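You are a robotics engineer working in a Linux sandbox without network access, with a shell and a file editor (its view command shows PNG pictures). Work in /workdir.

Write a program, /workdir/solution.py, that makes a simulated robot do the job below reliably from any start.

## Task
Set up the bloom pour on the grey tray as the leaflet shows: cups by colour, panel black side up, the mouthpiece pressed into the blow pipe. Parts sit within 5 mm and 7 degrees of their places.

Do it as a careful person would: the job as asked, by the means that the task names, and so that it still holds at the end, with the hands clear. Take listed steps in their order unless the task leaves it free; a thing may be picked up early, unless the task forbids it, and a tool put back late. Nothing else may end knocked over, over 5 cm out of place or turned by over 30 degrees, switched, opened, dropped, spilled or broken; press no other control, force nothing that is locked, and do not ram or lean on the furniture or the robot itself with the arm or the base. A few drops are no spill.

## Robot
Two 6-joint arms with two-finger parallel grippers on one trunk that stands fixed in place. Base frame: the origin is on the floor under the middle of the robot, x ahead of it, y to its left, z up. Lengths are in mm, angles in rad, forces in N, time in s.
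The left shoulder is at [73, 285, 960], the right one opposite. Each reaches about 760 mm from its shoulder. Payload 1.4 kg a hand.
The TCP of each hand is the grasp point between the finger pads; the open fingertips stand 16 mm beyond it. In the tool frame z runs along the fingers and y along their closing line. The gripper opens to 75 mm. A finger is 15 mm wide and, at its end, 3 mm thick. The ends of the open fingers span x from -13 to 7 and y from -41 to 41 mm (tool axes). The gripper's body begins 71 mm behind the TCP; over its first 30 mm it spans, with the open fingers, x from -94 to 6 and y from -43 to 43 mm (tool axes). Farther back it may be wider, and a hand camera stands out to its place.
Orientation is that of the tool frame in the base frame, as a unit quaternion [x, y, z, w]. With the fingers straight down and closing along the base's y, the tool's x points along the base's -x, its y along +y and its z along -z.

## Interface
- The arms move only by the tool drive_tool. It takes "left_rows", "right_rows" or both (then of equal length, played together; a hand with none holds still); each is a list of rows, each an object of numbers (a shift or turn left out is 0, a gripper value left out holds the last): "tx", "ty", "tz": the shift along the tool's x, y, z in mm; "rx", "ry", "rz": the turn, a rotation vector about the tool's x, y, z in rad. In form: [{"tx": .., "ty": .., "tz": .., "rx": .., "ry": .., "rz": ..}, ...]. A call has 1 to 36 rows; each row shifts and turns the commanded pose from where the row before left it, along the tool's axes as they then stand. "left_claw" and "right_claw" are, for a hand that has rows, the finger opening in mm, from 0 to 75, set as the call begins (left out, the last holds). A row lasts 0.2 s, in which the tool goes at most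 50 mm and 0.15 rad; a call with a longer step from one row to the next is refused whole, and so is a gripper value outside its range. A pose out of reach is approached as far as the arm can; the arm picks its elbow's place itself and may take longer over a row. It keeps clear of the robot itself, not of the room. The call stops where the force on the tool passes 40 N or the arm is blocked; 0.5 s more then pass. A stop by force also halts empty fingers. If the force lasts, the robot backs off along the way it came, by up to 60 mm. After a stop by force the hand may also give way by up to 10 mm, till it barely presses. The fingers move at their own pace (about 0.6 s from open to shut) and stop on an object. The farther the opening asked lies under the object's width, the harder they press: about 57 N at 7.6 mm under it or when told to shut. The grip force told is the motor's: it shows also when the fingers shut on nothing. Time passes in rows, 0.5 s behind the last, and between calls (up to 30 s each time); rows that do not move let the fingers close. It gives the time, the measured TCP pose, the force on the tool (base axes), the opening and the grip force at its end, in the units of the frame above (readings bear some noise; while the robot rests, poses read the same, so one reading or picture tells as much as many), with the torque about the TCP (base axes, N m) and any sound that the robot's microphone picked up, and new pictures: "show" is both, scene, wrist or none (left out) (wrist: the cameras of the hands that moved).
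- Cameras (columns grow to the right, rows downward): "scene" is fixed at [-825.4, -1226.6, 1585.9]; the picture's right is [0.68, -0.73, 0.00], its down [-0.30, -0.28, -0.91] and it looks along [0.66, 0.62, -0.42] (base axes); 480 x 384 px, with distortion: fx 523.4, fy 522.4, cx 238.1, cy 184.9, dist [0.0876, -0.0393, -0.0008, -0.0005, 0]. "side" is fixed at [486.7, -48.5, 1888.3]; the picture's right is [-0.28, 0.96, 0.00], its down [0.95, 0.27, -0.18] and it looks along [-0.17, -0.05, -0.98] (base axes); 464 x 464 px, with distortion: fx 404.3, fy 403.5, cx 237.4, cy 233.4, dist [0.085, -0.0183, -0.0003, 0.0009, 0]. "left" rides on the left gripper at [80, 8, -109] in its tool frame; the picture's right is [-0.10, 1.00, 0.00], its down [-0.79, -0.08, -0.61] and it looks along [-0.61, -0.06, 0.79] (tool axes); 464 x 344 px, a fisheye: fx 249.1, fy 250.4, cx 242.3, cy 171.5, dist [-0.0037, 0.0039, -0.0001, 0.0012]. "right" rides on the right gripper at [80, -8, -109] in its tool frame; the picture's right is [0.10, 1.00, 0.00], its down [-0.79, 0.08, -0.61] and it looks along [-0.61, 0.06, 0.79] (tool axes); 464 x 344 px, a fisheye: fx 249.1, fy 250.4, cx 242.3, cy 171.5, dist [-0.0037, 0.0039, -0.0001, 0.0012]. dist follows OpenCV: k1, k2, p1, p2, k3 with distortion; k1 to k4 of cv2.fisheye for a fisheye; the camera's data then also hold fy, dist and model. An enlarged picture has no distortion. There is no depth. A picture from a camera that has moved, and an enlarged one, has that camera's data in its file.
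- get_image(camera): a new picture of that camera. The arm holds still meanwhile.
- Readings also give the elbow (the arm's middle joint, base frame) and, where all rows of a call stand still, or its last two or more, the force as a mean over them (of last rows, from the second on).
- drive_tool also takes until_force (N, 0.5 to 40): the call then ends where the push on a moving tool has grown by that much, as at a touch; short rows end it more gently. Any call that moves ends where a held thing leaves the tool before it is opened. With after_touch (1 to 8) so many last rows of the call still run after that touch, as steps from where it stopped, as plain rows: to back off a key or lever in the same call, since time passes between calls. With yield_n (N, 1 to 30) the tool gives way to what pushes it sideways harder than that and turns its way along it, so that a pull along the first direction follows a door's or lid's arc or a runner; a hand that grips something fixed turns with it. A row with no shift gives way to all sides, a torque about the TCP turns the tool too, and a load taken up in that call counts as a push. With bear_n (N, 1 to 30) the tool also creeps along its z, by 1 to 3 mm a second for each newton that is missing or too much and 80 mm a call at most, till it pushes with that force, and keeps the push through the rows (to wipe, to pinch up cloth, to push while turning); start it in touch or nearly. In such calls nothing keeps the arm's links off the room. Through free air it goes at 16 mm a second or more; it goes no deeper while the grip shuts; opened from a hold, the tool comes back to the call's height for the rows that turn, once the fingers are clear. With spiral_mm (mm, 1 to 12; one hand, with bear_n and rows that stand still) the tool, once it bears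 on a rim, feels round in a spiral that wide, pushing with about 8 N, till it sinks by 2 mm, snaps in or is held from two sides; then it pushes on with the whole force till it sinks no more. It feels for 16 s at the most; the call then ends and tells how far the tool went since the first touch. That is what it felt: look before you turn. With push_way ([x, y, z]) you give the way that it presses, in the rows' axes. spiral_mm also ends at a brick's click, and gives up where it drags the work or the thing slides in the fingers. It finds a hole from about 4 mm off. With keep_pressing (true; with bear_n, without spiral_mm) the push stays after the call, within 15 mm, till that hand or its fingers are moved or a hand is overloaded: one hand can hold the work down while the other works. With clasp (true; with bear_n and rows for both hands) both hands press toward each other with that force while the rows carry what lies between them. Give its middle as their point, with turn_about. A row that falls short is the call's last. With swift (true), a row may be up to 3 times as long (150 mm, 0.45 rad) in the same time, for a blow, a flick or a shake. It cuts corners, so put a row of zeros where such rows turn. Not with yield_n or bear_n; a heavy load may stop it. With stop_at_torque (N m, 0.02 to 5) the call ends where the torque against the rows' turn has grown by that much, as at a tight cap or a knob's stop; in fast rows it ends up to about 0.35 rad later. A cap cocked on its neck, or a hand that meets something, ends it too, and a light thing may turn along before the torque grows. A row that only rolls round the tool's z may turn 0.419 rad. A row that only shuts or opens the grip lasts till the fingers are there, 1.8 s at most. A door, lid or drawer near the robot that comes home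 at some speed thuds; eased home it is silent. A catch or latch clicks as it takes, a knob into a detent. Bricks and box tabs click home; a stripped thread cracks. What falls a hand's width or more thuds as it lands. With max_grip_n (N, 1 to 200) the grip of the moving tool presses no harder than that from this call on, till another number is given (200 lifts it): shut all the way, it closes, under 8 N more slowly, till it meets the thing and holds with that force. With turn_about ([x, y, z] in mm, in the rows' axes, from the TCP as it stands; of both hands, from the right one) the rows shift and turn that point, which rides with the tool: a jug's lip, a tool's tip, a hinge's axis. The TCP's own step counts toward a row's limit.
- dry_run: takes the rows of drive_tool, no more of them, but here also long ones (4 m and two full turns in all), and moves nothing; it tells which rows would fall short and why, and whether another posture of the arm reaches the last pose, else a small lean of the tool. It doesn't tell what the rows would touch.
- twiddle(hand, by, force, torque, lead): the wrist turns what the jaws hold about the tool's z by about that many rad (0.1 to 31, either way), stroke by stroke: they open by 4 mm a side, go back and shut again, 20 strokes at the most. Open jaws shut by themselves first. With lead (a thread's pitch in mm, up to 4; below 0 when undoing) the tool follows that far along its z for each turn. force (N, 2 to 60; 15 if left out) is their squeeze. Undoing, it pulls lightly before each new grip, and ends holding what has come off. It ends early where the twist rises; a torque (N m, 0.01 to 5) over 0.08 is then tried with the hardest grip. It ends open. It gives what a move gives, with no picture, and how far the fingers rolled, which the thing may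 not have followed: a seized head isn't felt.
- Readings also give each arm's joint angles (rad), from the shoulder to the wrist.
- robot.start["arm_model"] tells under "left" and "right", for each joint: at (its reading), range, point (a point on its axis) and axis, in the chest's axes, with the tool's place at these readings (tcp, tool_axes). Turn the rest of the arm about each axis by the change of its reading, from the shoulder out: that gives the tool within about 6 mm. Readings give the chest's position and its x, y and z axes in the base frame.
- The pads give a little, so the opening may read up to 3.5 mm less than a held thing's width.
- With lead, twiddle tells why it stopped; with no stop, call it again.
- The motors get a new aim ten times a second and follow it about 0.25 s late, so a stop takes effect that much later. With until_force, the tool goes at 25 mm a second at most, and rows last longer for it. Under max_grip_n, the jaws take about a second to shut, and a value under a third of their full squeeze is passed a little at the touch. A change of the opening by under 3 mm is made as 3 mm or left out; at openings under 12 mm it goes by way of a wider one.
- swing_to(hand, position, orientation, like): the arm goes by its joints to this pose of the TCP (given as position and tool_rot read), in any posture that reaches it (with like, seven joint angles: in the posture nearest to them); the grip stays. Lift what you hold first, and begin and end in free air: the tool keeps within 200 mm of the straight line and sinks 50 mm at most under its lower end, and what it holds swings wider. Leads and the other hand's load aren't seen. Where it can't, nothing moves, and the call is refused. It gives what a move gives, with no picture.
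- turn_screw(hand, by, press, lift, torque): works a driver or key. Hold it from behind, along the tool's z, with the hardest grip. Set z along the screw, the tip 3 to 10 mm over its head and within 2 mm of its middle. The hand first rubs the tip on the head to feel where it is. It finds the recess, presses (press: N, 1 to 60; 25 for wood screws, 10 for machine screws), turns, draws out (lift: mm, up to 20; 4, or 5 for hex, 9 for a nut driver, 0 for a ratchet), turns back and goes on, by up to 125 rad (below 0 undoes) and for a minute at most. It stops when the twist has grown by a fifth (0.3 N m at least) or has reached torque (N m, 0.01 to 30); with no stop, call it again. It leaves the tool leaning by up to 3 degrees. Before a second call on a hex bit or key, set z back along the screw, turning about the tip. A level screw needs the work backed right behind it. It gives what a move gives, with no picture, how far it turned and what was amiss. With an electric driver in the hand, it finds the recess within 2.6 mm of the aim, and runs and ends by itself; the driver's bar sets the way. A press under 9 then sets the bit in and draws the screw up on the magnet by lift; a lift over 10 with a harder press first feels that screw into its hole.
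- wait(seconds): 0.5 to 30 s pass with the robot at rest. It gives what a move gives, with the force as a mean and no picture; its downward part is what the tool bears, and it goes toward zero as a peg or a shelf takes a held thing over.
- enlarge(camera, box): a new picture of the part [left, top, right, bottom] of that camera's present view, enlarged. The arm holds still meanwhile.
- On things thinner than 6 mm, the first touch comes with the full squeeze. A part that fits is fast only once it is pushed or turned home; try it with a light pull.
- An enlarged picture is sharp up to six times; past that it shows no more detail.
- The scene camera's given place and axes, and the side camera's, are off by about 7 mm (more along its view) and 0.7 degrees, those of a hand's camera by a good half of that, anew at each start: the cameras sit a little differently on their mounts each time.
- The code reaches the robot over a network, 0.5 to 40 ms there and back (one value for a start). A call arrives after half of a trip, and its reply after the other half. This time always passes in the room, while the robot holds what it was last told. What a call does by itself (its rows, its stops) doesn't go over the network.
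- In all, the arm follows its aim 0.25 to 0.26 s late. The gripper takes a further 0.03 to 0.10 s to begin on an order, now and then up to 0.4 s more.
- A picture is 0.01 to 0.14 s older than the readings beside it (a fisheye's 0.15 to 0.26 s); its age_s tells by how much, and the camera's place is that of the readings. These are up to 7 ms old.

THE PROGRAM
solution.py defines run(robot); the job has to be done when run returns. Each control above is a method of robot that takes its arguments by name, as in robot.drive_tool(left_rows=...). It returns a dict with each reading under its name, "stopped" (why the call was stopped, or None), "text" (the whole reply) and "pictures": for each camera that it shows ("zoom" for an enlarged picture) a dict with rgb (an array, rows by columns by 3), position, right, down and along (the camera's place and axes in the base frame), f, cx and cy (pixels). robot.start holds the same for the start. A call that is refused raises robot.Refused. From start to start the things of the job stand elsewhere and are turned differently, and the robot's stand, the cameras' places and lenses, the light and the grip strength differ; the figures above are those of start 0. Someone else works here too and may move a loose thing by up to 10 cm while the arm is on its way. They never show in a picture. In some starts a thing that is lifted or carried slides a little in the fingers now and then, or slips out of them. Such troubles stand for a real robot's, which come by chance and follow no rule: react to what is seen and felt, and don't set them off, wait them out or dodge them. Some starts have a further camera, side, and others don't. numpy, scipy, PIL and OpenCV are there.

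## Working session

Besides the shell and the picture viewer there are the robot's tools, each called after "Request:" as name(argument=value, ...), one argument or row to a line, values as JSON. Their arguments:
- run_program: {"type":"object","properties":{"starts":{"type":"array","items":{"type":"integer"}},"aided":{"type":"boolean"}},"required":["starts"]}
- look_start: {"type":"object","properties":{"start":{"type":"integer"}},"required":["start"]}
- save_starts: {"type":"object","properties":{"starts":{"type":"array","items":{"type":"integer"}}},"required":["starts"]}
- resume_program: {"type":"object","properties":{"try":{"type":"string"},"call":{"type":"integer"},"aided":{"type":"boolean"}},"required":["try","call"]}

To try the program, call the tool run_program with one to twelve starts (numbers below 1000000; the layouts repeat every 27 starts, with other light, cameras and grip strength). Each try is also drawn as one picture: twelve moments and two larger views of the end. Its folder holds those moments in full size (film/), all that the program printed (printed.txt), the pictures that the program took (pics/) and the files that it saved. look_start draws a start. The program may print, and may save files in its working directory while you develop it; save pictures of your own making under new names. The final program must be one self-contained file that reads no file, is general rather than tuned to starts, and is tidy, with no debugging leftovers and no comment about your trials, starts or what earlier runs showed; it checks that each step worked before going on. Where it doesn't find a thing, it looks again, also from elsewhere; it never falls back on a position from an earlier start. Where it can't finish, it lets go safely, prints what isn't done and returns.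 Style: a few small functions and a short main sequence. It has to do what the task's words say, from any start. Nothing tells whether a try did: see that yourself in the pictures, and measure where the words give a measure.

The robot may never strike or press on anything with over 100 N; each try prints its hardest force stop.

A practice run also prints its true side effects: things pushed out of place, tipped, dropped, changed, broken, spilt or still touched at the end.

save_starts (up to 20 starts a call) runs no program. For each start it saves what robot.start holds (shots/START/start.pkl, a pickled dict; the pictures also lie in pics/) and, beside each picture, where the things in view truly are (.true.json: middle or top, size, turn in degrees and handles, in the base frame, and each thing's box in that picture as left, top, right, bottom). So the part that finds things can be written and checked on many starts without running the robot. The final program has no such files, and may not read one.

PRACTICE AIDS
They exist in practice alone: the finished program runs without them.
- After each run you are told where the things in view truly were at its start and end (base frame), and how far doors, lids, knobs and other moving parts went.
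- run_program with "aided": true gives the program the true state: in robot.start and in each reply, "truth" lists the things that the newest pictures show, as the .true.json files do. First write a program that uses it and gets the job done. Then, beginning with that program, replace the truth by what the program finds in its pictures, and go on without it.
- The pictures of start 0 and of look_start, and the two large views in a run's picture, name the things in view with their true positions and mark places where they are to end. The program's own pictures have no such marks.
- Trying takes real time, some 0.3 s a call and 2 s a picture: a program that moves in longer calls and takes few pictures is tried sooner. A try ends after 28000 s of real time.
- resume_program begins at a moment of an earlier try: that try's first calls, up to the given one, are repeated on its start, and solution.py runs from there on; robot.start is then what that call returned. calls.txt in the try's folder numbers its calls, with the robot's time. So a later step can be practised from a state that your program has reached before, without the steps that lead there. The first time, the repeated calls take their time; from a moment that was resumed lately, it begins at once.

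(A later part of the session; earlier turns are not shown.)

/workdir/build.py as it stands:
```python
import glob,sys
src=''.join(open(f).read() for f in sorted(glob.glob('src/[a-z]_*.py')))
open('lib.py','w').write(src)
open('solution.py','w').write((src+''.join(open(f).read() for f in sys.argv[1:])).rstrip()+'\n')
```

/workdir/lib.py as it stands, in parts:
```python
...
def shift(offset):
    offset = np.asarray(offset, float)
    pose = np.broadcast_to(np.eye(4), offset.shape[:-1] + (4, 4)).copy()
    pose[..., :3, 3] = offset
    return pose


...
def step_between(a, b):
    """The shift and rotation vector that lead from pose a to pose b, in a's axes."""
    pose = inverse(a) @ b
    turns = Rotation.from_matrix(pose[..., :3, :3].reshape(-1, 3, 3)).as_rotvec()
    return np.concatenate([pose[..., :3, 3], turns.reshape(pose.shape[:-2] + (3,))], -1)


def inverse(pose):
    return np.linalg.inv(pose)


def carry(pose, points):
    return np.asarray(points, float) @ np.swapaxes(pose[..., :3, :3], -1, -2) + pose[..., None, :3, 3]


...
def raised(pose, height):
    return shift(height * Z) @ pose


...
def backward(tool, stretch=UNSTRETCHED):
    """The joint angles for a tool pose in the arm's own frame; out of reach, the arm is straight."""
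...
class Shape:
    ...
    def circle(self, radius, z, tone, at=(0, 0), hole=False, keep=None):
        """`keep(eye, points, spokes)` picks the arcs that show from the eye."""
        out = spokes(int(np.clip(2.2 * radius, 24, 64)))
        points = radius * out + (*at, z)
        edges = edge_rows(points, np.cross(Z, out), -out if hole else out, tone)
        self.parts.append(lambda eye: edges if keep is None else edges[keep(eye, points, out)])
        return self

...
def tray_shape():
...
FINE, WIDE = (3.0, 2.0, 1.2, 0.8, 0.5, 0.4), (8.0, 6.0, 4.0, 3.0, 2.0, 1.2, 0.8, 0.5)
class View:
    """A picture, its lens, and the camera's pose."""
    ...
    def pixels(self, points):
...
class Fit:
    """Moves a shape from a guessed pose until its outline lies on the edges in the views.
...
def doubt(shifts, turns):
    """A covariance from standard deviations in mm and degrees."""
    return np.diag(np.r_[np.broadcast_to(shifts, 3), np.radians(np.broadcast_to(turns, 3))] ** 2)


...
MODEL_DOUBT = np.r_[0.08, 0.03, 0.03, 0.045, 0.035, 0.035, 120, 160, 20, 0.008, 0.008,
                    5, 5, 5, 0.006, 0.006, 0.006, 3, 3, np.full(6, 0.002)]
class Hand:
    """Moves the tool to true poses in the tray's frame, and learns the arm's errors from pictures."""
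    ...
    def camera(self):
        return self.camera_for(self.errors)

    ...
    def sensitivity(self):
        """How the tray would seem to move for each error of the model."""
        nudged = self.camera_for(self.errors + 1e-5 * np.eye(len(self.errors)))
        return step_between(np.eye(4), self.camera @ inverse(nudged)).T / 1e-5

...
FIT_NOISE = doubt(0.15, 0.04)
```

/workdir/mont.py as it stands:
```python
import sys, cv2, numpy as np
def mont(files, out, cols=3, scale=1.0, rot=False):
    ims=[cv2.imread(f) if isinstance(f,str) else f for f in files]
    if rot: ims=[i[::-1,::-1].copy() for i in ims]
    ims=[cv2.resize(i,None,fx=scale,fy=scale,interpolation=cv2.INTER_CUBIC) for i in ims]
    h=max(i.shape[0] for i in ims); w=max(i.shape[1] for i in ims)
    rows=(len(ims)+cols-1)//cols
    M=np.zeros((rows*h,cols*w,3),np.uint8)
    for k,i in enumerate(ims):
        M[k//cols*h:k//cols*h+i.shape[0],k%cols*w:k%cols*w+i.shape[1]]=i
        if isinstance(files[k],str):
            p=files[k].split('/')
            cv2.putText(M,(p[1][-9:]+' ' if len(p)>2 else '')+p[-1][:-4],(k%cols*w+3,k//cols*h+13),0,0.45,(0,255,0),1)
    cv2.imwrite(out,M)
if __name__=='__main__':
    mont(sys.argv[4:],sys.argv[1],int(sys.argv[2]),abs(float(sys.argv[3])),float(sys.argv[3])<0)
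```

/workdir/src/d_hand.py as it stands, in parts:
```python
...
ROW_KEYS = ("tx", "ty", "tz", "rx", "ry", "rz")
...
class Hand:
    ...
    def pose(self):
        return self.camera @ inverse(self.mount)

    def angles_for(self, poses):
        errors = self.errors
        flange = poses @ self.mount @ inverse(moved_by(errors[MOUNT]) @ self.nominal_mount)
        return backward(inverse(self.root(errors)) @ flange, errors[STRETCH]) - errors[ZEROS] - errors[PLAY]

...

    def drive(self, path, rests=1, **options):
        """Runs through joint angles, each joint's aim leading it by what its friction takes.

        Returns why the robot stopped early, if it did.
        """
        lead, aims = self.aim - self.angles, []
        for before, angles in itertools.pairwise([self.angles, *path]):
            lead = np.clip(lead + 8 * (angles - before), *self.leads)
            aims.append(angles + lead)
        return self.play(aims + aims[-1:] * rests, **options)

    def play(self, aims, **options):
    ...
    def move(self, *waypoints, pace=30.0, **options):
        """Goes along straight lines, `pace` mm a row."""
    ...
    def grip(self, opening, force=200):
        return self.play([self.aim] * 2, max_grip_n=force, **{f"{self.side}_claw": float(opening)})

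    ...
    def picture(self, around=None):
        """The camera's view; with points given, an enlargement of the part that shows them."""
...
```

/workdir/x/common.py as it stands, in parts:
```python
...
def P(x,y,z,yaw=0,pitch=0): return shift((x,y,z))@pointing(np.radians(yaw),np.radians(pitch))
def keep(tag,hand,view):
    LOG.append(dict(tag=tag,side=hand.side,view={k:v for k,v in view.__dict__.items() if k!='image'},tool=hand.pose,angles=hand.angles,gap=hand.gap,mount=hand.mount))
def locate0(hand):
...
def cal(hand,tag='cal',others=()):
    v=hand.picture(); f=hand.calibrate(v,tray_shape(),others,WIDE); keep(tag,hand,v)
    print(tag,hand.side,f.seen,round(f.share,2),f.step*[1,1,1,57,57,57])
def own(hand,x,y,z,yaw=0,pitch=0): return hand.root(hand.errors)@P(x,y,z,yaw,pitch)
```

```bash
cd /workdir && cat > off.py <<'E'
import pickle,time,glob
from lib import *
from mont import mont
np.set_printoptions(precision=1,suppress=True,linewidth=200)
def mkview(d):
    v=View.__new__(View); v.__dict__.update(d); v.image=cv2.GaussianBlur(v.rgb.astype(np.float32),(0,0),0.7); return v
def draw(v,pts=None,k=1,col=(0,0,255),im=None,r=1):
    if im is None: im=cv2.resize(v.rgb[...,::-1].copy(),None,fx=k,fy=k,interpolation=cv2.INTER_CUBIC)
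    if pts is not None and len(pts):
        for q in (v.pixels(np.asarray(pts))+.5)*k-.5:
            if abs(q).max()<1e4: cv2.circle(im,(int(q[0]*8),int(q[1]*8)),int(8*r),col,-1,cv2.LINE_AA,3)
    return im
class FakeRobot:
    def __init__(s,n): s.start=pickle.load(open(f'shots/{n}/start.pkl','rb'))
DEG=np.array([1,1,1,57.3,57.3,57.3])
E
cat > an8.py <<'E'
from off import *
LOG,TR=pickle.load(open('runs/010_start18/log.pkl','rb'))
tray=tray_shape()
for side in ('left','right'):
    h=Hand(FakeRobot(18),side); D=[]
    for l in LOG:
        if l['side']==side and l['view']['fisheye'] is not None:
            v=mkview(l['view']); g=np.eye(4)
            for k in range(3): f=Fit([v],tray,g,doubt(10,3),(),WIDE); g=f.pose
            print(l['tag'],f.seen,round(f.share,2),step_between(np.eye(4),g)*DEG)
            D.append((l['angles'],inverse(g)@v.pose,f.weight))
    e=np.zeros(25); free=19
    for it in range(6):
        A=np.diag(1/MODEL_DOUBT[:free]**2); b=-A@e[:free]; R=[]
        for q,cam,W in D:
            h.angles=q; h.errors=e; J=h.sensitivity(); r=step_between(np.eye(4),h.camera@inverse(cam))
            N=FIT_NOISE+J[:,19:]@J[:,19:].T*0.002**2; We=np.linalg.inv(np.linalg.inv(W)+N)
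            A+=J[:,:free].T@We@J[:,:free]; b+=J[:,:free].T@We@r; R.append(np.r_[step_between(h.camera,cam)*DEG,r@We@r])
        e[:free]+=np.linalg.solve(A,b)
    print(np.array(R).round(2)*[1,1,1,10,10,10,1]); print(e*np.where(MODEL_DOUBT<1,1000,1))
E
python an8.py
```

```text
cal 504 0.64 [ 1.5 -2.3 -1.6 -0.5 -0.7  0.9]
cal 542 0.83 [ 0.8  0.6 -0.8 -0.1 -0.4  0.2]
cal 570 0.79 [-0.3 -1.4 -0.7  0.5 -0.9  1.8]
cal 290 0.84 [-0.3  0.5 -0.5  0.1  0.1 -0. ]
low 231 0.66 [-1.9 -1.2 -1.1 -1.  -0.5  1.3]
low 239 0.63 [-1.8 -2.7 -2.  -1.3 -1.2  1.3]
left 484 0.62 [-0.6 -0.8 -0.3  0.6 -0.2  0.5]
[[ -0.2  -1.4  -0.7  -1.1   3.9   2.4   8.5]
 [ -5.3  -0.1   0.1  -0.5   6.6  -3.1  34.8]
 [  1.6  -0.8  -1.7   0.6 -13.    4.9  54.8]
 [ -1.4  -0.5  -0.9  -8.3  14.5   4.3  38. ]
 [ -0.3  -2.3  -2.3   5.9  -1.2  -0.4  13.9]
 [ -0.7  -0.8  -2.3  10.4  -0.1  -1.3  25.6]
 [  1.1  -1.3   1.8  -8.4  -1.4  -3.5  14.9]]
[  8.3  25.3  -0.7 -36.    6.7 -22.9  33.9  75.7  20.6  15.8 -11.3  -2.3  -1.5   9.2   7.1   5.7  -0.6  -3.9   4.9   0.    0.    0.    0.    0.    0. ]
cal 531 0.67 [ 0.5  0.7 -0.1  0.3 -0.2  0. ]
cal 565 0.83 [ 0.1 -0.1  0.1  0.1  0.1  0.1]
cal 615 0.86 [-1.1 -0.7  1.2 -0.   0.  -0.4]
cal 313 0.79 [ 0.1 -0.5  0.6 -0.1  0.4  0.5]
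low 217 0.68 [-0.1  0.8  0.2  0.5  0.2 -0. ]
low 282 0.76 [0.1 0.1 0.  0.  0.1 0.1]
cal 548 0.69 [-0.8 -0.8  0.7 -0.3  0.3 -0.2]
cups 377 0.55 [ 0.4  0.4 -0.3 -0.1  0.   0. ]
cups 568 0.83 [-3.7 -0.9  1.  -0.3  0.6  0.1]
sticks 487 0.83 [-1.3 -0.6  0.7 -0.3  0.2 -0.1]
sticks 546 0.7 [-0.5 -1.2  0.7 -0.4  0.2  0.2]
socket 547 0.71 [ 1.3  0.6 -0.2 -0.2 -0.3 -0.7]
[[ -0.3   0.2  -2.    6.2  -1.9  -0.6  14.8]
 [  4.    0.5  -0.6   3.4  -2.5   0.9  18. ]
 [ -1.8  -0.8  -0.3   2.3   7.6  -6.   30.6]
 [  2.5  -0.4  -1.   -1.1 -11.5   0.5  20.3]
 [  0.9  -0.6  -1.3   7.5  -3.9   1.   17.5]
 [  0.9  -0.8  -2.5   2.8  -4.8   2.3  10.6]
 [ -0.2  -0.9   1.2  -7.2   5.3  -2.3  17.4]
 [  0.7  -2.2  -1.7   3.5   0.4   0.7  10.9]
 [  0.1  -1.9   2.1  -8.6  -3.    3.6  19.7]
 [ -1.2  -0.4   2.   -7.    0.5   2.   12.3]
 [  1.4  -2.    0.7  -6.1  -4.    4.3  18.3]
 [ -2.4  -0.3  -0.4   3.3   8.4  -9.6  48. ]]
[ 14.6  20.4  11.1   5.3  27.4   1.4  50.   69.8  12.5  -7.  -16.4   3.4   1.9   2.9  -2.5  -4.6  -0.1  -1.2   4.8   0.    0.    0.    0.    0.    0. ]
```

```bash
cd /workdir && ls runs/010_start18 runs/010_start18/pics | head -30; head -30 runs/010_start18/calls.txt | cut -c1-200; cat runs/010_start18/pics/*right.json | head -c 1500
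```

```text
runs/010_start18:
calls.txt
film
film.png
log.pkl
pics
printed.txt
solution.py

runs/010_start18/pics:
000_left.json
000_left.png
000_right.json
000_right.png
000_scene.json
000_scene.png
000_side.json
000_side.png
003_left.json
003_left.png
006_left.json
006_left.png
008_left.json
008_left.png
011_left.json
011_left.png
013_left.json
013_left.png
016_left.json
016_left.png
1 1.8 s drive_tool
2 3.3 s drive_tool
3 3.3 s get_image
4 7.7 s drive_tool
5 7.7 s get_image
6 9.9 s drive_tool
7 9.9 s get_image
8 13.5 s drive_tool
9 13.5 s get_image
10 17.9 s drive_tool
11 17.9 s get_image
12 20.0 s drive_tool
13 20.0 s get_image
14 20.1 s enlarge
15 20.1 s enlarge
16 20.1 s enlarge
17 20.1 s enlarge
18 20.1 s enlarge
19 20.2 s enlarge
20 20.2 s enlarge
21 20.2 s enlarge
22 21.5 s drive_tool
23 23.5 s drive_tool
24 23.5 s get_image
25 23.5 s enlarge
26 23.6 s enlarge
27 23.6 s enlarge
28 23.6 s enlarge
29 23.6 s enlarge
30 23.6 s enlarge
{"position": [229.7, -253.2, 1123.1], "right": [-0.0988, 0.995, 0.0133], "down": [0.7872, 0.07, 0.6127], "along": [0.6087, 0.0709, -0.7902], "f": 249.1, "cx": 242.3, "cy": 171.5, "fy": 250.4, "dist": [-0.0037, 0.0039, -0.0001, 0.0012], "model": "fisheye", "age_s": 0.176}{"position": [208.7, -133.0, 1107.1], "right": [-0.4313, 0.9022, -0.0058], "down": [0.7154, 0.346, 0.607], "along": [0.5497, 0.2577, -0.7946], "f": 249.1, "cx": 242.3, "cy": 171.5, "fy": 250.4, "dist": [-0.0037, 0.0039, -0.0001, 0.0012], "model": "fisheye", "age_s": 0.182}{"position": [231.6, -97.9, 996.7], "right": [-0.4206, 0.9065, 0.0348], "down": [0.731, 0.3159, 0.6049], "along": [0.5373, 0.2799, -0.7956], "f": 249.1, "cx": 242.3, "cy": 171.5, "fy": 250.4, "dist": [-0.0037, 0.0039, -0.0001, 0.0012], "model": "fisheye", "age_s": 0.192}{"position": [322.6, -115.5, 941.5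], "right": [-0.9059, 0.4236, 0.006], "down": [0.2486, 0.52, 0.8173], "along": [0.3431, 0.7418, -0.5762], "f": 249.1, "cx": 242.3, "cy": 171.5, "fy": 250.4, "dist": [-0.0037, 0.0039, -0.0001, 0.0012], "model": "fisheye", "age_s": 0.19}{"position": [180.6, 0.6, 957.5], "right": [0.2535, 0.9673, 0.0081], "down": [0.54, -0.1485, 0.8285], "along": [0.8026, -0.2056, -0.56], "f": 249.1, "cx": 242.3, "cy": 171.5, "fy": 250.4, "dist": [-0.0037, 0.0039, -0.0001, 0.0012], "model": "fisheye", "age_s": 0.181}{"position": [354.8, -90.3, 963.4], "right": [-0.9966, -0.07, -0.0437], "down": [-0.0688, 0.4107, 0.9091], "along": [-0.0457, 0.9091, -0.4141], "f": 
```

```bash
cd /workdir && cat > an9.py <<'E'
from off import *
import json
LOG,TR=pickle.load(open('runs/010_start18/log.pkl','rb'))
import os
fs=[f for f in sorted(glob.glob('runs/010_start18/pics/*.json')) if 'true' not in f and not os.path.basename(f).startswith('000')]
print(len(fs),len(LOG))
for l in LOG:
    if l['view']['fisheye'] is None: continue
    for f in fs:
        if l['side'] in f and (cv2.imread(f[:-4]+'png')[...,::-1]==l['view']['rgb']).all():
            p=json.load(open(f)); h=Hand(FakeRobot(18),l['side'])
            c=shift(np.array(p['position'])-h.shoulder); c[:3,:3]=Rotation.from_matrix(np.c_[p['right'],p['down'],p['along']]).as_matrix()
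            print(l['side'],l['tag'],(backward(c@inverse(h.nominal_mount))-l['angles'])*1000,l['angles']*57.3)
E
python an9.py
```

```text
55 53
left cal [-2.7  1.4  1.6 -1.8  1.8  1.5] [-41.3  27.7  90.5  64.4   0.9 -18. ]
left cal [-1.9 -0.7  3.4 -3.2  3.9  1.2] [-41.9  32.3  88.4  46.6   6.   19.6]
left cal [-3.4 -3.1  1.4  4.1 -3.8 -5.9] [-51.9  19.4 103.8  51.4 -18.  -67.7]
left cal [ 2.5 -1.7  2.5  0.7  3.5  1.3] [-45.6  28.2  87.   46.5  18.1  43. ]
left low [-3.9 -1.3  3.5 -3.8 -0.7 -5.3] [-47.6  32.8 120.7 -12.5  16.9  18.4]
left low [-2.5 -1.3  3.8 -2.7 -2.8 -5.4] [-42.5  35.  117.4 -19.2   6.7   6.5]
left left [ 3.9  0.6 -0.2  2.8  1.6  1.3] [-18.6  11.5 109.8  59.6   0.8 -16.1]
right cal [ 1.9  0.6  1.4 -2.6 -2.3  4. ] [40.9 26.4 93.3 60.3 -1.9 21.4]
right cal [ 2.2  1.4  0.4 -1.6 -1.4 -4.2] [ 41.4  30.8  92.   41.6  -6.8 -16.5]
right cal [ 3.8  1.2 -0.4  4.1  3.1  6.3] [ 51.2  17.5 106.6  47.7  16.3  70.3]
right cal [-4.7  1.2  1.5 -0.7 -3.6 -2.7] [ 45.7  26.5  89.8  42.7 -18.6 -40. ]
right low [ 0.7  3.6  1.8 -5.8 -2.1  3.8] [ 46.5  30.8 125.5 -17.8 -33.5 -30.9]
right low [-5.6  3.6 -0.1 -3.  -2.  -3.3] [ 39.8  41.7  95.5  23.1 -43.5 -62.1]
right cal [-3.5  1.5 -0.4  1.9  2.9  3.4] [34.1 22.1 90.  66.7 -2.5 14.2]
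right cups [-2.  -1.7  0.3 -2.6  3.9 -1.6] [ 14.    8.9 126.3  44.5  -2.   14.8]
right cups [-2.1  0.7 -0.6  0.8  4.6 -0.6] [ -1.4   4.5 111.8  62.2  -1.7  -0.8]
right sticks [ 4.   0.9 -1.7  1.6 -1.   4.4] [ 1.8 26.1 85.4 68.  -2.1  2.1]
right sticks [ 1.9  1.5 -1.9  1.4 -0.5 -3. ] [ 19.5  28.4  81.8  69.4  -2.4 -39.7]
right socket [ 2.8  0.6 -0.4 -1.9  0.9  4.9] [ 31.5  22.6 106.2  50.8  -2.4  31.2]
```

```bash
cd /workdir && cat > sh.py <<'E'
from off import *
import sys
LOG=pickle.load(open(sys.argv[1]+'/log.pkl','rb'))[0]
if len(sys.argv)<3:
    print([(i,l['tag']) for i,l in enumerate(LOG)])
else:
    ix=[int(a) for a in sys.argv[4:]]; ims=[]
    for i in ix:
        im=LOG[i]['view']['rgb'][::-1,::-1,::-1].copy(); cv2.putText(im,f"{i} {LOG[i]['tag']}",(3,14),0,0.5,(0,255,0),1); ims.append(im)
    mont(ims,'v/a.png',int(sys.argv[2]),float(sys.argv[3]))
E
python sh.py runs/010_start18; python sh.py runs/010_start18 4 0.85 5 7 8 9 10 11 12 18 30 31 37 44 48 49 50 52
```

```text
[(0, 'cal'), (1, 'cal'), (2, 'cal'), (3, 'cal'), (4, 'low'), (5, 'yellow'), (6, 'purple'), (7, 'pot'), (8, 'stick'), (9, 'stickh'), (10, 'pipe'), (11, 'mouth'), (12, 'bottle'), (13, 'low'), (14, 'yellow'), (15, 'purple'), (16, 'pot'), (17, 'stick'), (18, 'stickh'), (19, 'pipe'), (20, 'mouth'), (21, 'bottle'), (22, 'left'), (23, 'lpot'), (24, 'cal'), (25, 'cal'), (26, 'cal'), (27, 'cal'), (28, 'low'), (29, 'panel'), (30, 'lpot'), (31, 'low'), (32, 'panel'), (33, 'lpot'), (34, 'cal'), (35, 'cups'), (36, 'lid'), (37, 'lid'), (38, 'pot'), (39, 'cups'), (40, 'pipe'), (41, 'mouth'), (42, 'bottle'), (43, 'stick'), (44, 'stickh'), (45, 'sticks'), (46, 'pipetop'), (47, 'mouth'), (48, 'stickh'), (49, 'sticks'), (50, 'stickh'), (51, 'socket'), (52, 'socket')]
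```

View /workdir/v/a.png

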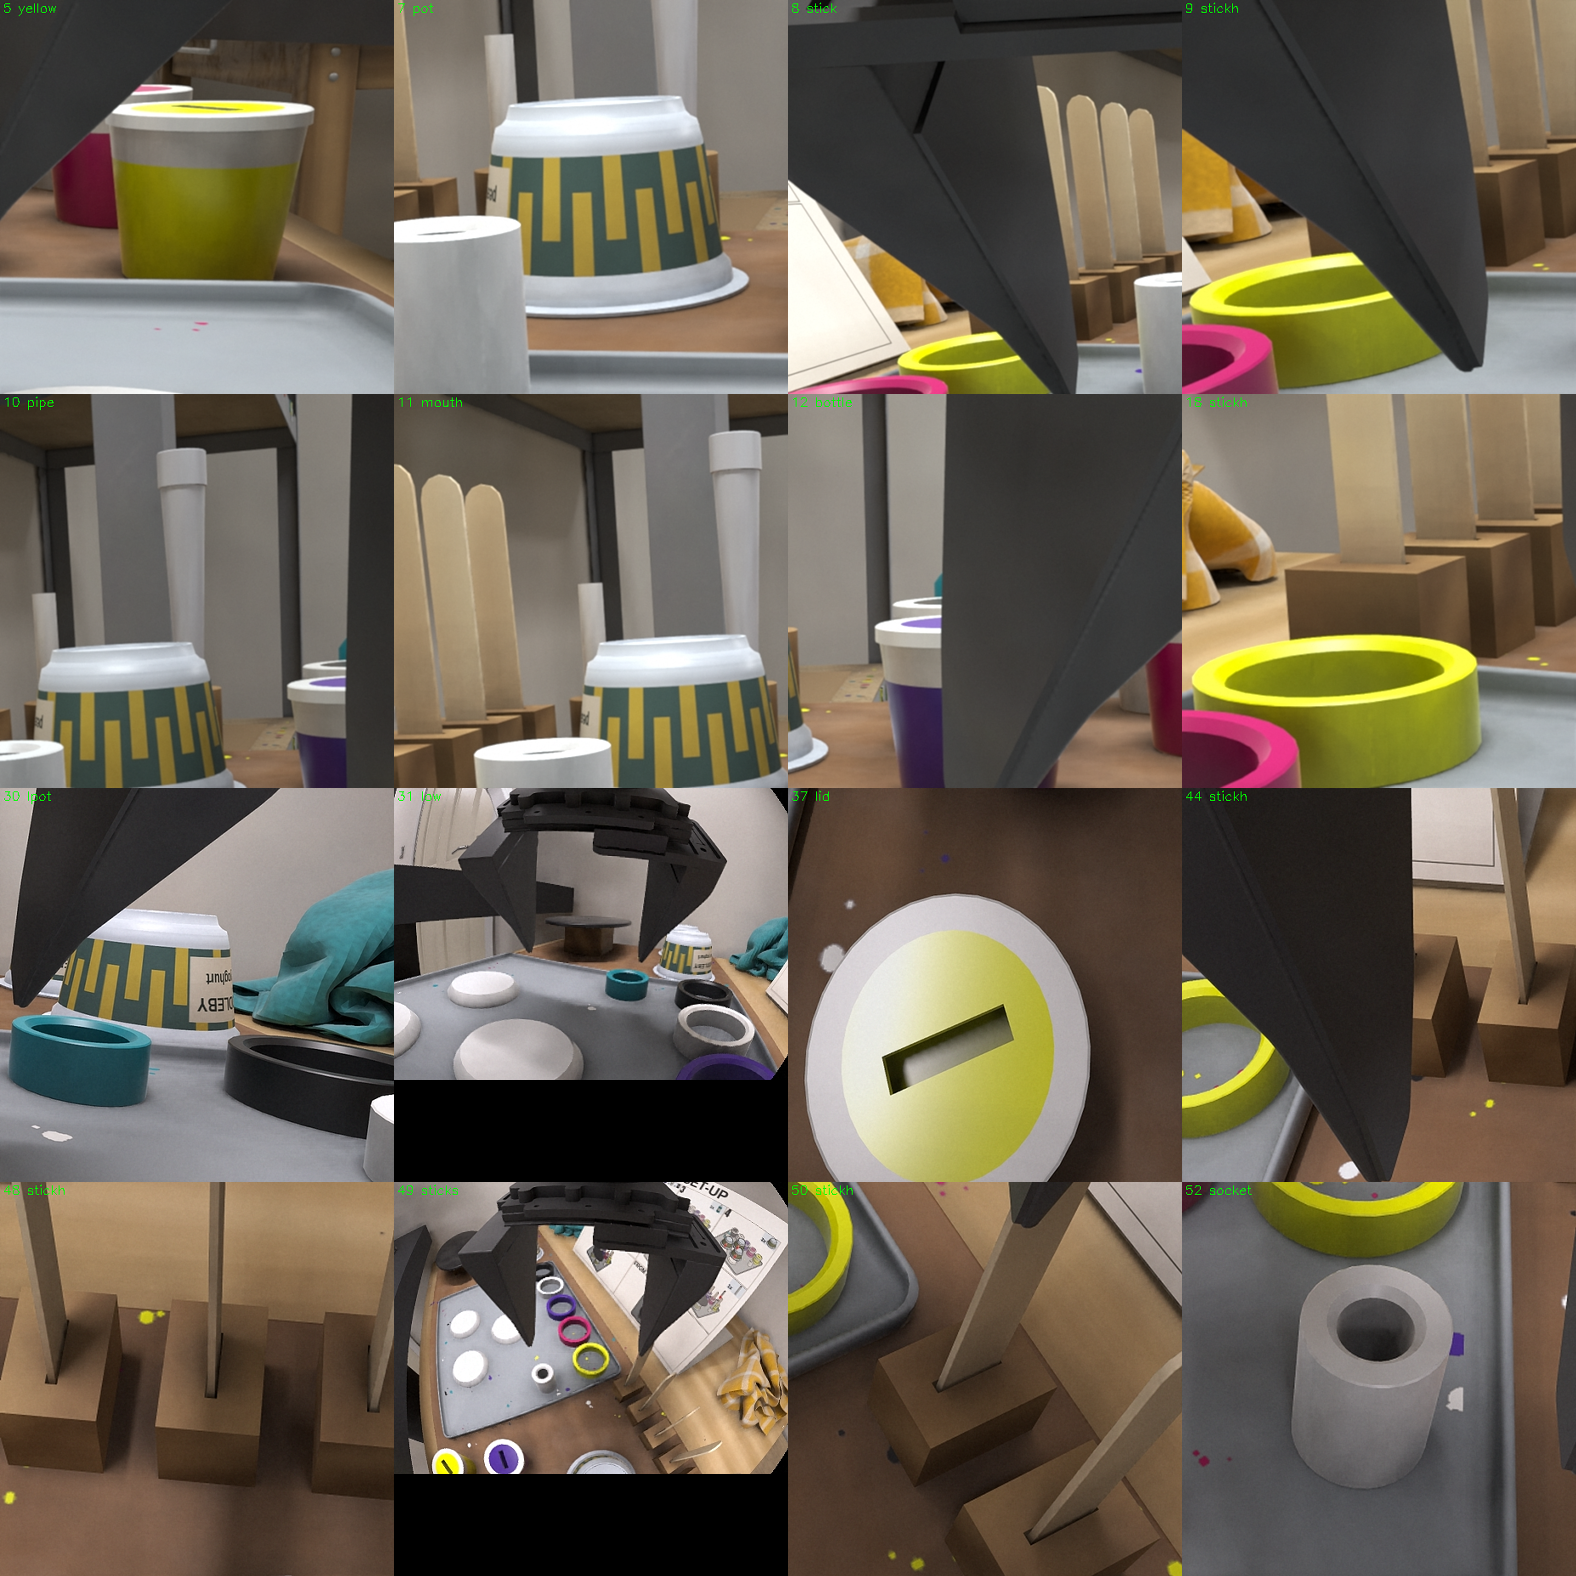

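```bash
cd /workdir && python sh.py runs/010_start18 4 0.85 22 29 32 36 38 40 41 42 46 47 45 19
```

```text
(no output)
```

View /workdir/v/a.png

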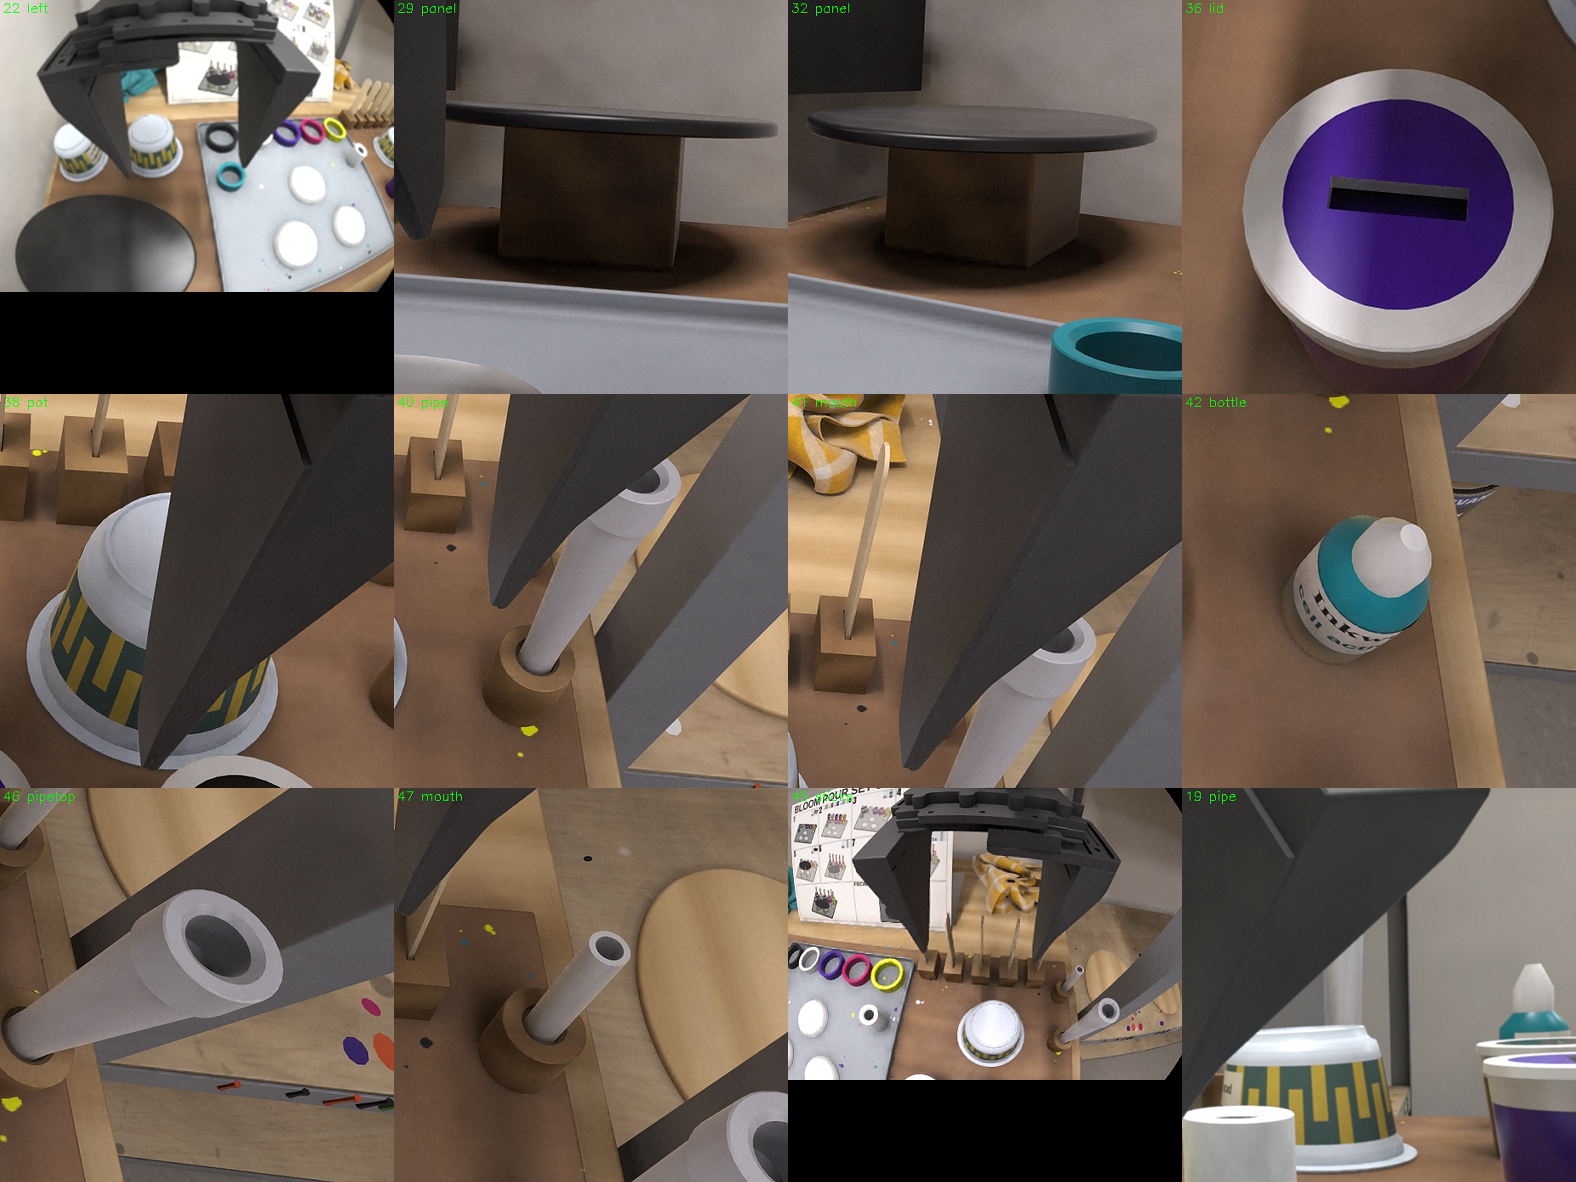

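```bash
cd /workdir && sed -i 's/def drive(self, path, rests=1/def drive(self, path, rests=3/' src/d_hand.py && cat > x/e2.py <<'E'
def run(robot):
    L,R=Hand(robot,'left'),Hand(robot,'right'); EXP=[]
    try:
        R.move(own(R,150,-30,40))
        L.move(own(L,220,-200,40,-20)); locate0(L)
        for p in [P(-40,60,160,-20,0),P(20,20,130,-60,15),P(-60,30,150,20,20),P(0,-30,170,-90,25)]:
            L.move(p); cal(L)
        def zoom(h,tag,c,r,z0,z1):
            v=h.picture(np.array(list(itertools.product((c[0]-r,c[0]+r),(c[1]-r,c[1]+r),(z0,z1))))); keep(tag,h,v)
        things=dict(yellow=((-131,-216),25,0,50),purple=((-50,-225),25,0,50),pot=((45,-297),40,0,61),stick=((141,-192),15,0,130),pipe=((35,-392),15,0,146),mouth=((110,-397),15,0,100),bottle=((-50,-385),20,0,84))
        L.move(P(-60,-100,130,-80,45),P(-60,-100,60,-80,45)); cal(L,'low')
        for k in ('yellow','purple','pot'): zoom(L,k,*things[k])
        L.move(P(-60,-100,200,-80,45),P(0,-200,170,-70,50)); cal(L,'low')
        for k in ('pipe','mouth','bottle','pot'): zoom(L,k,*things[k])
        L.move(P(0,0,200,-110,30)); cal(L,'plat')
        L.move(P(-90,120,120,-10,0)); cal(L,'fing')
        for g in (75,40,10):
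            L.grip(g); L.play([L.aim]*3); v=L.picture(carry(L.pose,[(0,-45,16),(0,45,16),(-20,0,-40)])); keep('finger',L,v)
        L.grip(75)
        L.move(P(-40,200,170,0,0)); cal(L,'left')
        L.move(P(20,230,200,50,10)); cal(L,'wall')
        L.move(own(L,220,0,60,0,25))
        R.move(own(R,220,200,40,20)); locate0(R)
        for p in [P(-40,-60,160,20,0),P(20,-20,130,60,15),P(-60,-30,150,-20,20),P(0,30,170,90,25)]:
            R.move(p); cal(R)
        R.move(P(-20,60,170,120,35)); cal(R,'plat')
        R.move(P(-90,-60,120,10,0)); cal(R,'fing')
        for g in (75,40,10):
            R.grip(g); R.play([R.aim]*3); v=R.picture(carry(R.pose,[(0,-45,16),(0,45,16),(-20,0,-40)])); keep('finger',R,v)
        R.grip(75)
        R.move(P(-20,-100,200,20,0),P(40,-300,200,0,0)); cal(R,'cups')
        for k in ('pipe','mouth','stick','pot'): zoom(R,k,*things[k])
        R.move(P(40,-340,200,-40,0)); cal(R,'post')
        for k in ('pipe','mouth'): zoom(R,k,*things[k])
        R.move(P(-50,-340,190,-25,10)); cal(R,'post')
        for k in ('pipe','mouth','bottle'): zoom(R,k,*things[k])
        # platform probe
        for yaw in (0,60):
            R.move(P(-60,-225,200,yaw,0),P(-60,-225,100,yaw,0))
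            rows=[dict(zip(ROW_KEYS,np.r_[R.pose[:3,:3].T@(-5*X),0,0,0].tolist()))]*30
            print(robot.dry_run(right_rows=rows)['text'][:700])
        R.move(P(-60,-225,200,0,0))
        rng=np.random.default_rng(1); c=P(90,-60,100,30,20)
        R.move(raised(c,50),c)
        for mode in ('direct','back','descend'):
            for k in range(14):
                goal=shift(rng.normal(0,2,3))@c; q=R.angles_for(goal); q0=R.angles
                if mode=='direct': R.drive([q],rests=2)
                elif mode=='back': R.drive([q-0.03*np.array([1,1,-1,1,1,1]),q-0.03*np.array([1,1,-1,1,1,1]),q],rests=2)
                else: R.move(raised(goal,25),rests=0); R.move(goal,pace=10,rests=2)
                EXP.append((mode,q0,q,R.angles,R.aim,R.pose[:3,3]-goal[:3,3]))
        for h in (L,R): print(h.errors*np.where(MODEL_DOUBT<1,1000,1))
    finally:
        pickle.dump((LOG,EXP),open('log.pkl','wb'))
E
python build.py x/common.py x/e2.py
```

```text
(no output)
```

Request:
run_program(
  starts=[18],
)

```text
start 18: the program ran to its end; ended at 173 s after 142 calls; force stops 0; side effects: none; picture: runs/011_start18/film.png
truly, at the start (base frame, mm): stand pot middle [442.0, 237.0, 759.0], turned -130.0 degrees; stand pot middle [442.0, 362.0, 759.0], turned 180.0 degrees; primed oval panel middle [267.0, 302.0, 787.0], turned -90.0 degrees; mixing stick middle [483.0, -195.0, 794.0], turned 0.0 degrees; lidded black paint cup middle [292.0, -308.0, 754.0], turned -90.0 degrees; lidded white paint cup middle [217.0, -388.0, 754.0], turned -90.0 degrees; stand pot middle [387.0, -300.0, 759.0], turned -80.0 degrees; lidded pink paint cup middle [217.0, -308.0, 754.0], turned -90.0 degrees; mixing stick middle [483.0, -318.0, 794.0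], turned 0.0 degrees; mixing stick middle [483.0, -236.0, 794.0], turned 0.0 degrees; lidded yellow paint cup middle [211.0, -219.0, 754.0], turned 116.0 degrees; mixing stick middle [483.0, -359.0, 794.0], turned 0.0 degrees; lidded purple paint cup middle [292.0, -228.0, 754.0], turned -90.0 degrees; activator bottle middle [292.0, -388.0, 771.0], turned -90.0 degrees; short blow pipe middle [377.0, -395.0, 802.0], turned 180.0 degrees; mixing stick middle [483.0, -277.0, 794.0], turned 0.0 degrees
truly, at the end (base frame, mm): stand pot middle [442.0, 237.0, 759.0], turned -130.0 degrees; stand pot middle [442.0, 362.0, 759.0], turned 180.0 degrees; primed oval panel middle [267.0, 302.0, 787.0], turned -90.0 degrees; mixing stick middle [483.0, -195.0, 794.0], turned 0.0 degrees; lidded black paint cup middle [292.0, -308.0, 754.0], turned -90.0 degrees; lidded white paint cup middle [217.0, -388.0, 754.0], turned -90.0 degrees; stand pot middle [387.0, -300.0, 759.0], turned -80.0 degrees; lidded pink paint cup middle [217.0, -308.0, 754.0], turned -90.0 degrees; mixing stick middle [483.0, -318.0, 794.0], turned 0.0 degrees; mixing stick middle [483.0, -236.0, 794.0], turned 0.0 degrees; lidded yellow paint cup middle [211.0, -219.0, 754.0], turned 116.0 degrees; mixing stick middle [483.0, -359.0, 794.0], turned 0.0 degrees; lidded purple paint cup middle [292.0, -228.0, 754.0], turned -90.0 degrees; activator bottle middle [292.0, -388.0, 771.0], turned -90.0 degrees; short blow pipe middle [377.0, -395.0, 802.0], turned 180.0 degrees; mixing stick middle [483.0, -277.0, 794.0], turned 0.0 degrees
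locate left 0.78 546 0.68 544 [ 0.1 -0.1  0.   0.   0.1 -0. ]
cal left 513 0.65 [-0.7 -2.3  2.3 -0.  -0.  -0.1]
cal left 520 0.8 [ 6.3  5.  -1.6  0.  -0.3  0.6]
cal left 565 0.78 [ 0.2 -0.5  1.2 -0.  -0.3 -0. ]
cal left 306 0.84 [ 0.9 -2.   0.8 -0.2 -0.2 -0. ]
low left 136 0.65 [ 1.5 -2.5  1.9 -0.3 -0.4  0.2]
low left 0 0.0 [0. 0. 0. 0. 0. 0.]
plat left 250 0.76 [-1.7 -0.8  0.3 -0.1  0.2 -0. ]
fing left 361 0.47 [-1.1 -1.3 -0.5 -0.   0.1 -0.1]
left left 465 0.59 [-2.2  0.2 -2.   0.2  0.2 -0.1]
wall left 241 0.74 [ 0.8  3.5 -1.1  0.3 -0.1  0.1]
locate right 0.73 591 0.74 588 [ 0.  -0.   0.1  0.2  0.  -0. ]
cal right 547 0.69 [ 0.1  1.7  2.8  0.3 -0.1  0. ]
cal right 572 0.84 [ 2.   1.1  0.7  0.  -0.  -0.5]
cal right 596 0.83 [ 0.   2.   2.8  0.3 -0.1  0.1]
cal right 313 0.79 [-0.1  2.1  0.8  0.2 -0.   0. ]
plat right 146 0.91 [-0.4  0.9  0.6  0.1 -0.1  0.1]
fing right 421 0.56 [-0.3  0.5 -0.7  0.   0.1  0.1]
cups right 476 0.8 [-1.6  0.5 -1.4 -0.2  0.   0.1]
post right 200 0.84 [ 0.4 -2.1 -1.5 -0.3 -0.  -0. ]
post right 231 0.92 [ 2.  -1.2 -0.3 -0.1 -0.1 -0.1]
right hand would fall short: row 21, 22, 23, 24, 25, 26, 27, 28, 29, 30 (row 21: the arm would meet the robot's body; short by 3.0 mm and 0.0 rad; no clear posture reaches the last pose from here)
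right hand would fall short: row 14, 15, 16, 17, 18, 19, 20, 21, 22, 23, 24, 25, 26, 27, 28, 29, 30 (row 14: the arm would meet the robot's body; short by 4.0 mm and 0.0 rad; no clear posture reaches the last pose from here)
[  6.5  19.6 -15.2 -23.7  10.8 -21.6  33.7  76.4  -2.6  10.3 -17.   -3.6  -0.8   1.4  -0.7   4.5  -0.4   1.8   0.9  -0.   -0.   -0.    0.    0.    0. ]
[  7.8  17.7   4.6   9.8  24.4  -5.   47.5  70.6   0.1  -5.  -17.3   2.3   2.2  -1.3   2.    0.2  -0.1   2.7   2.2   0.    0.    0.    0.   -0.   -0. ]
```

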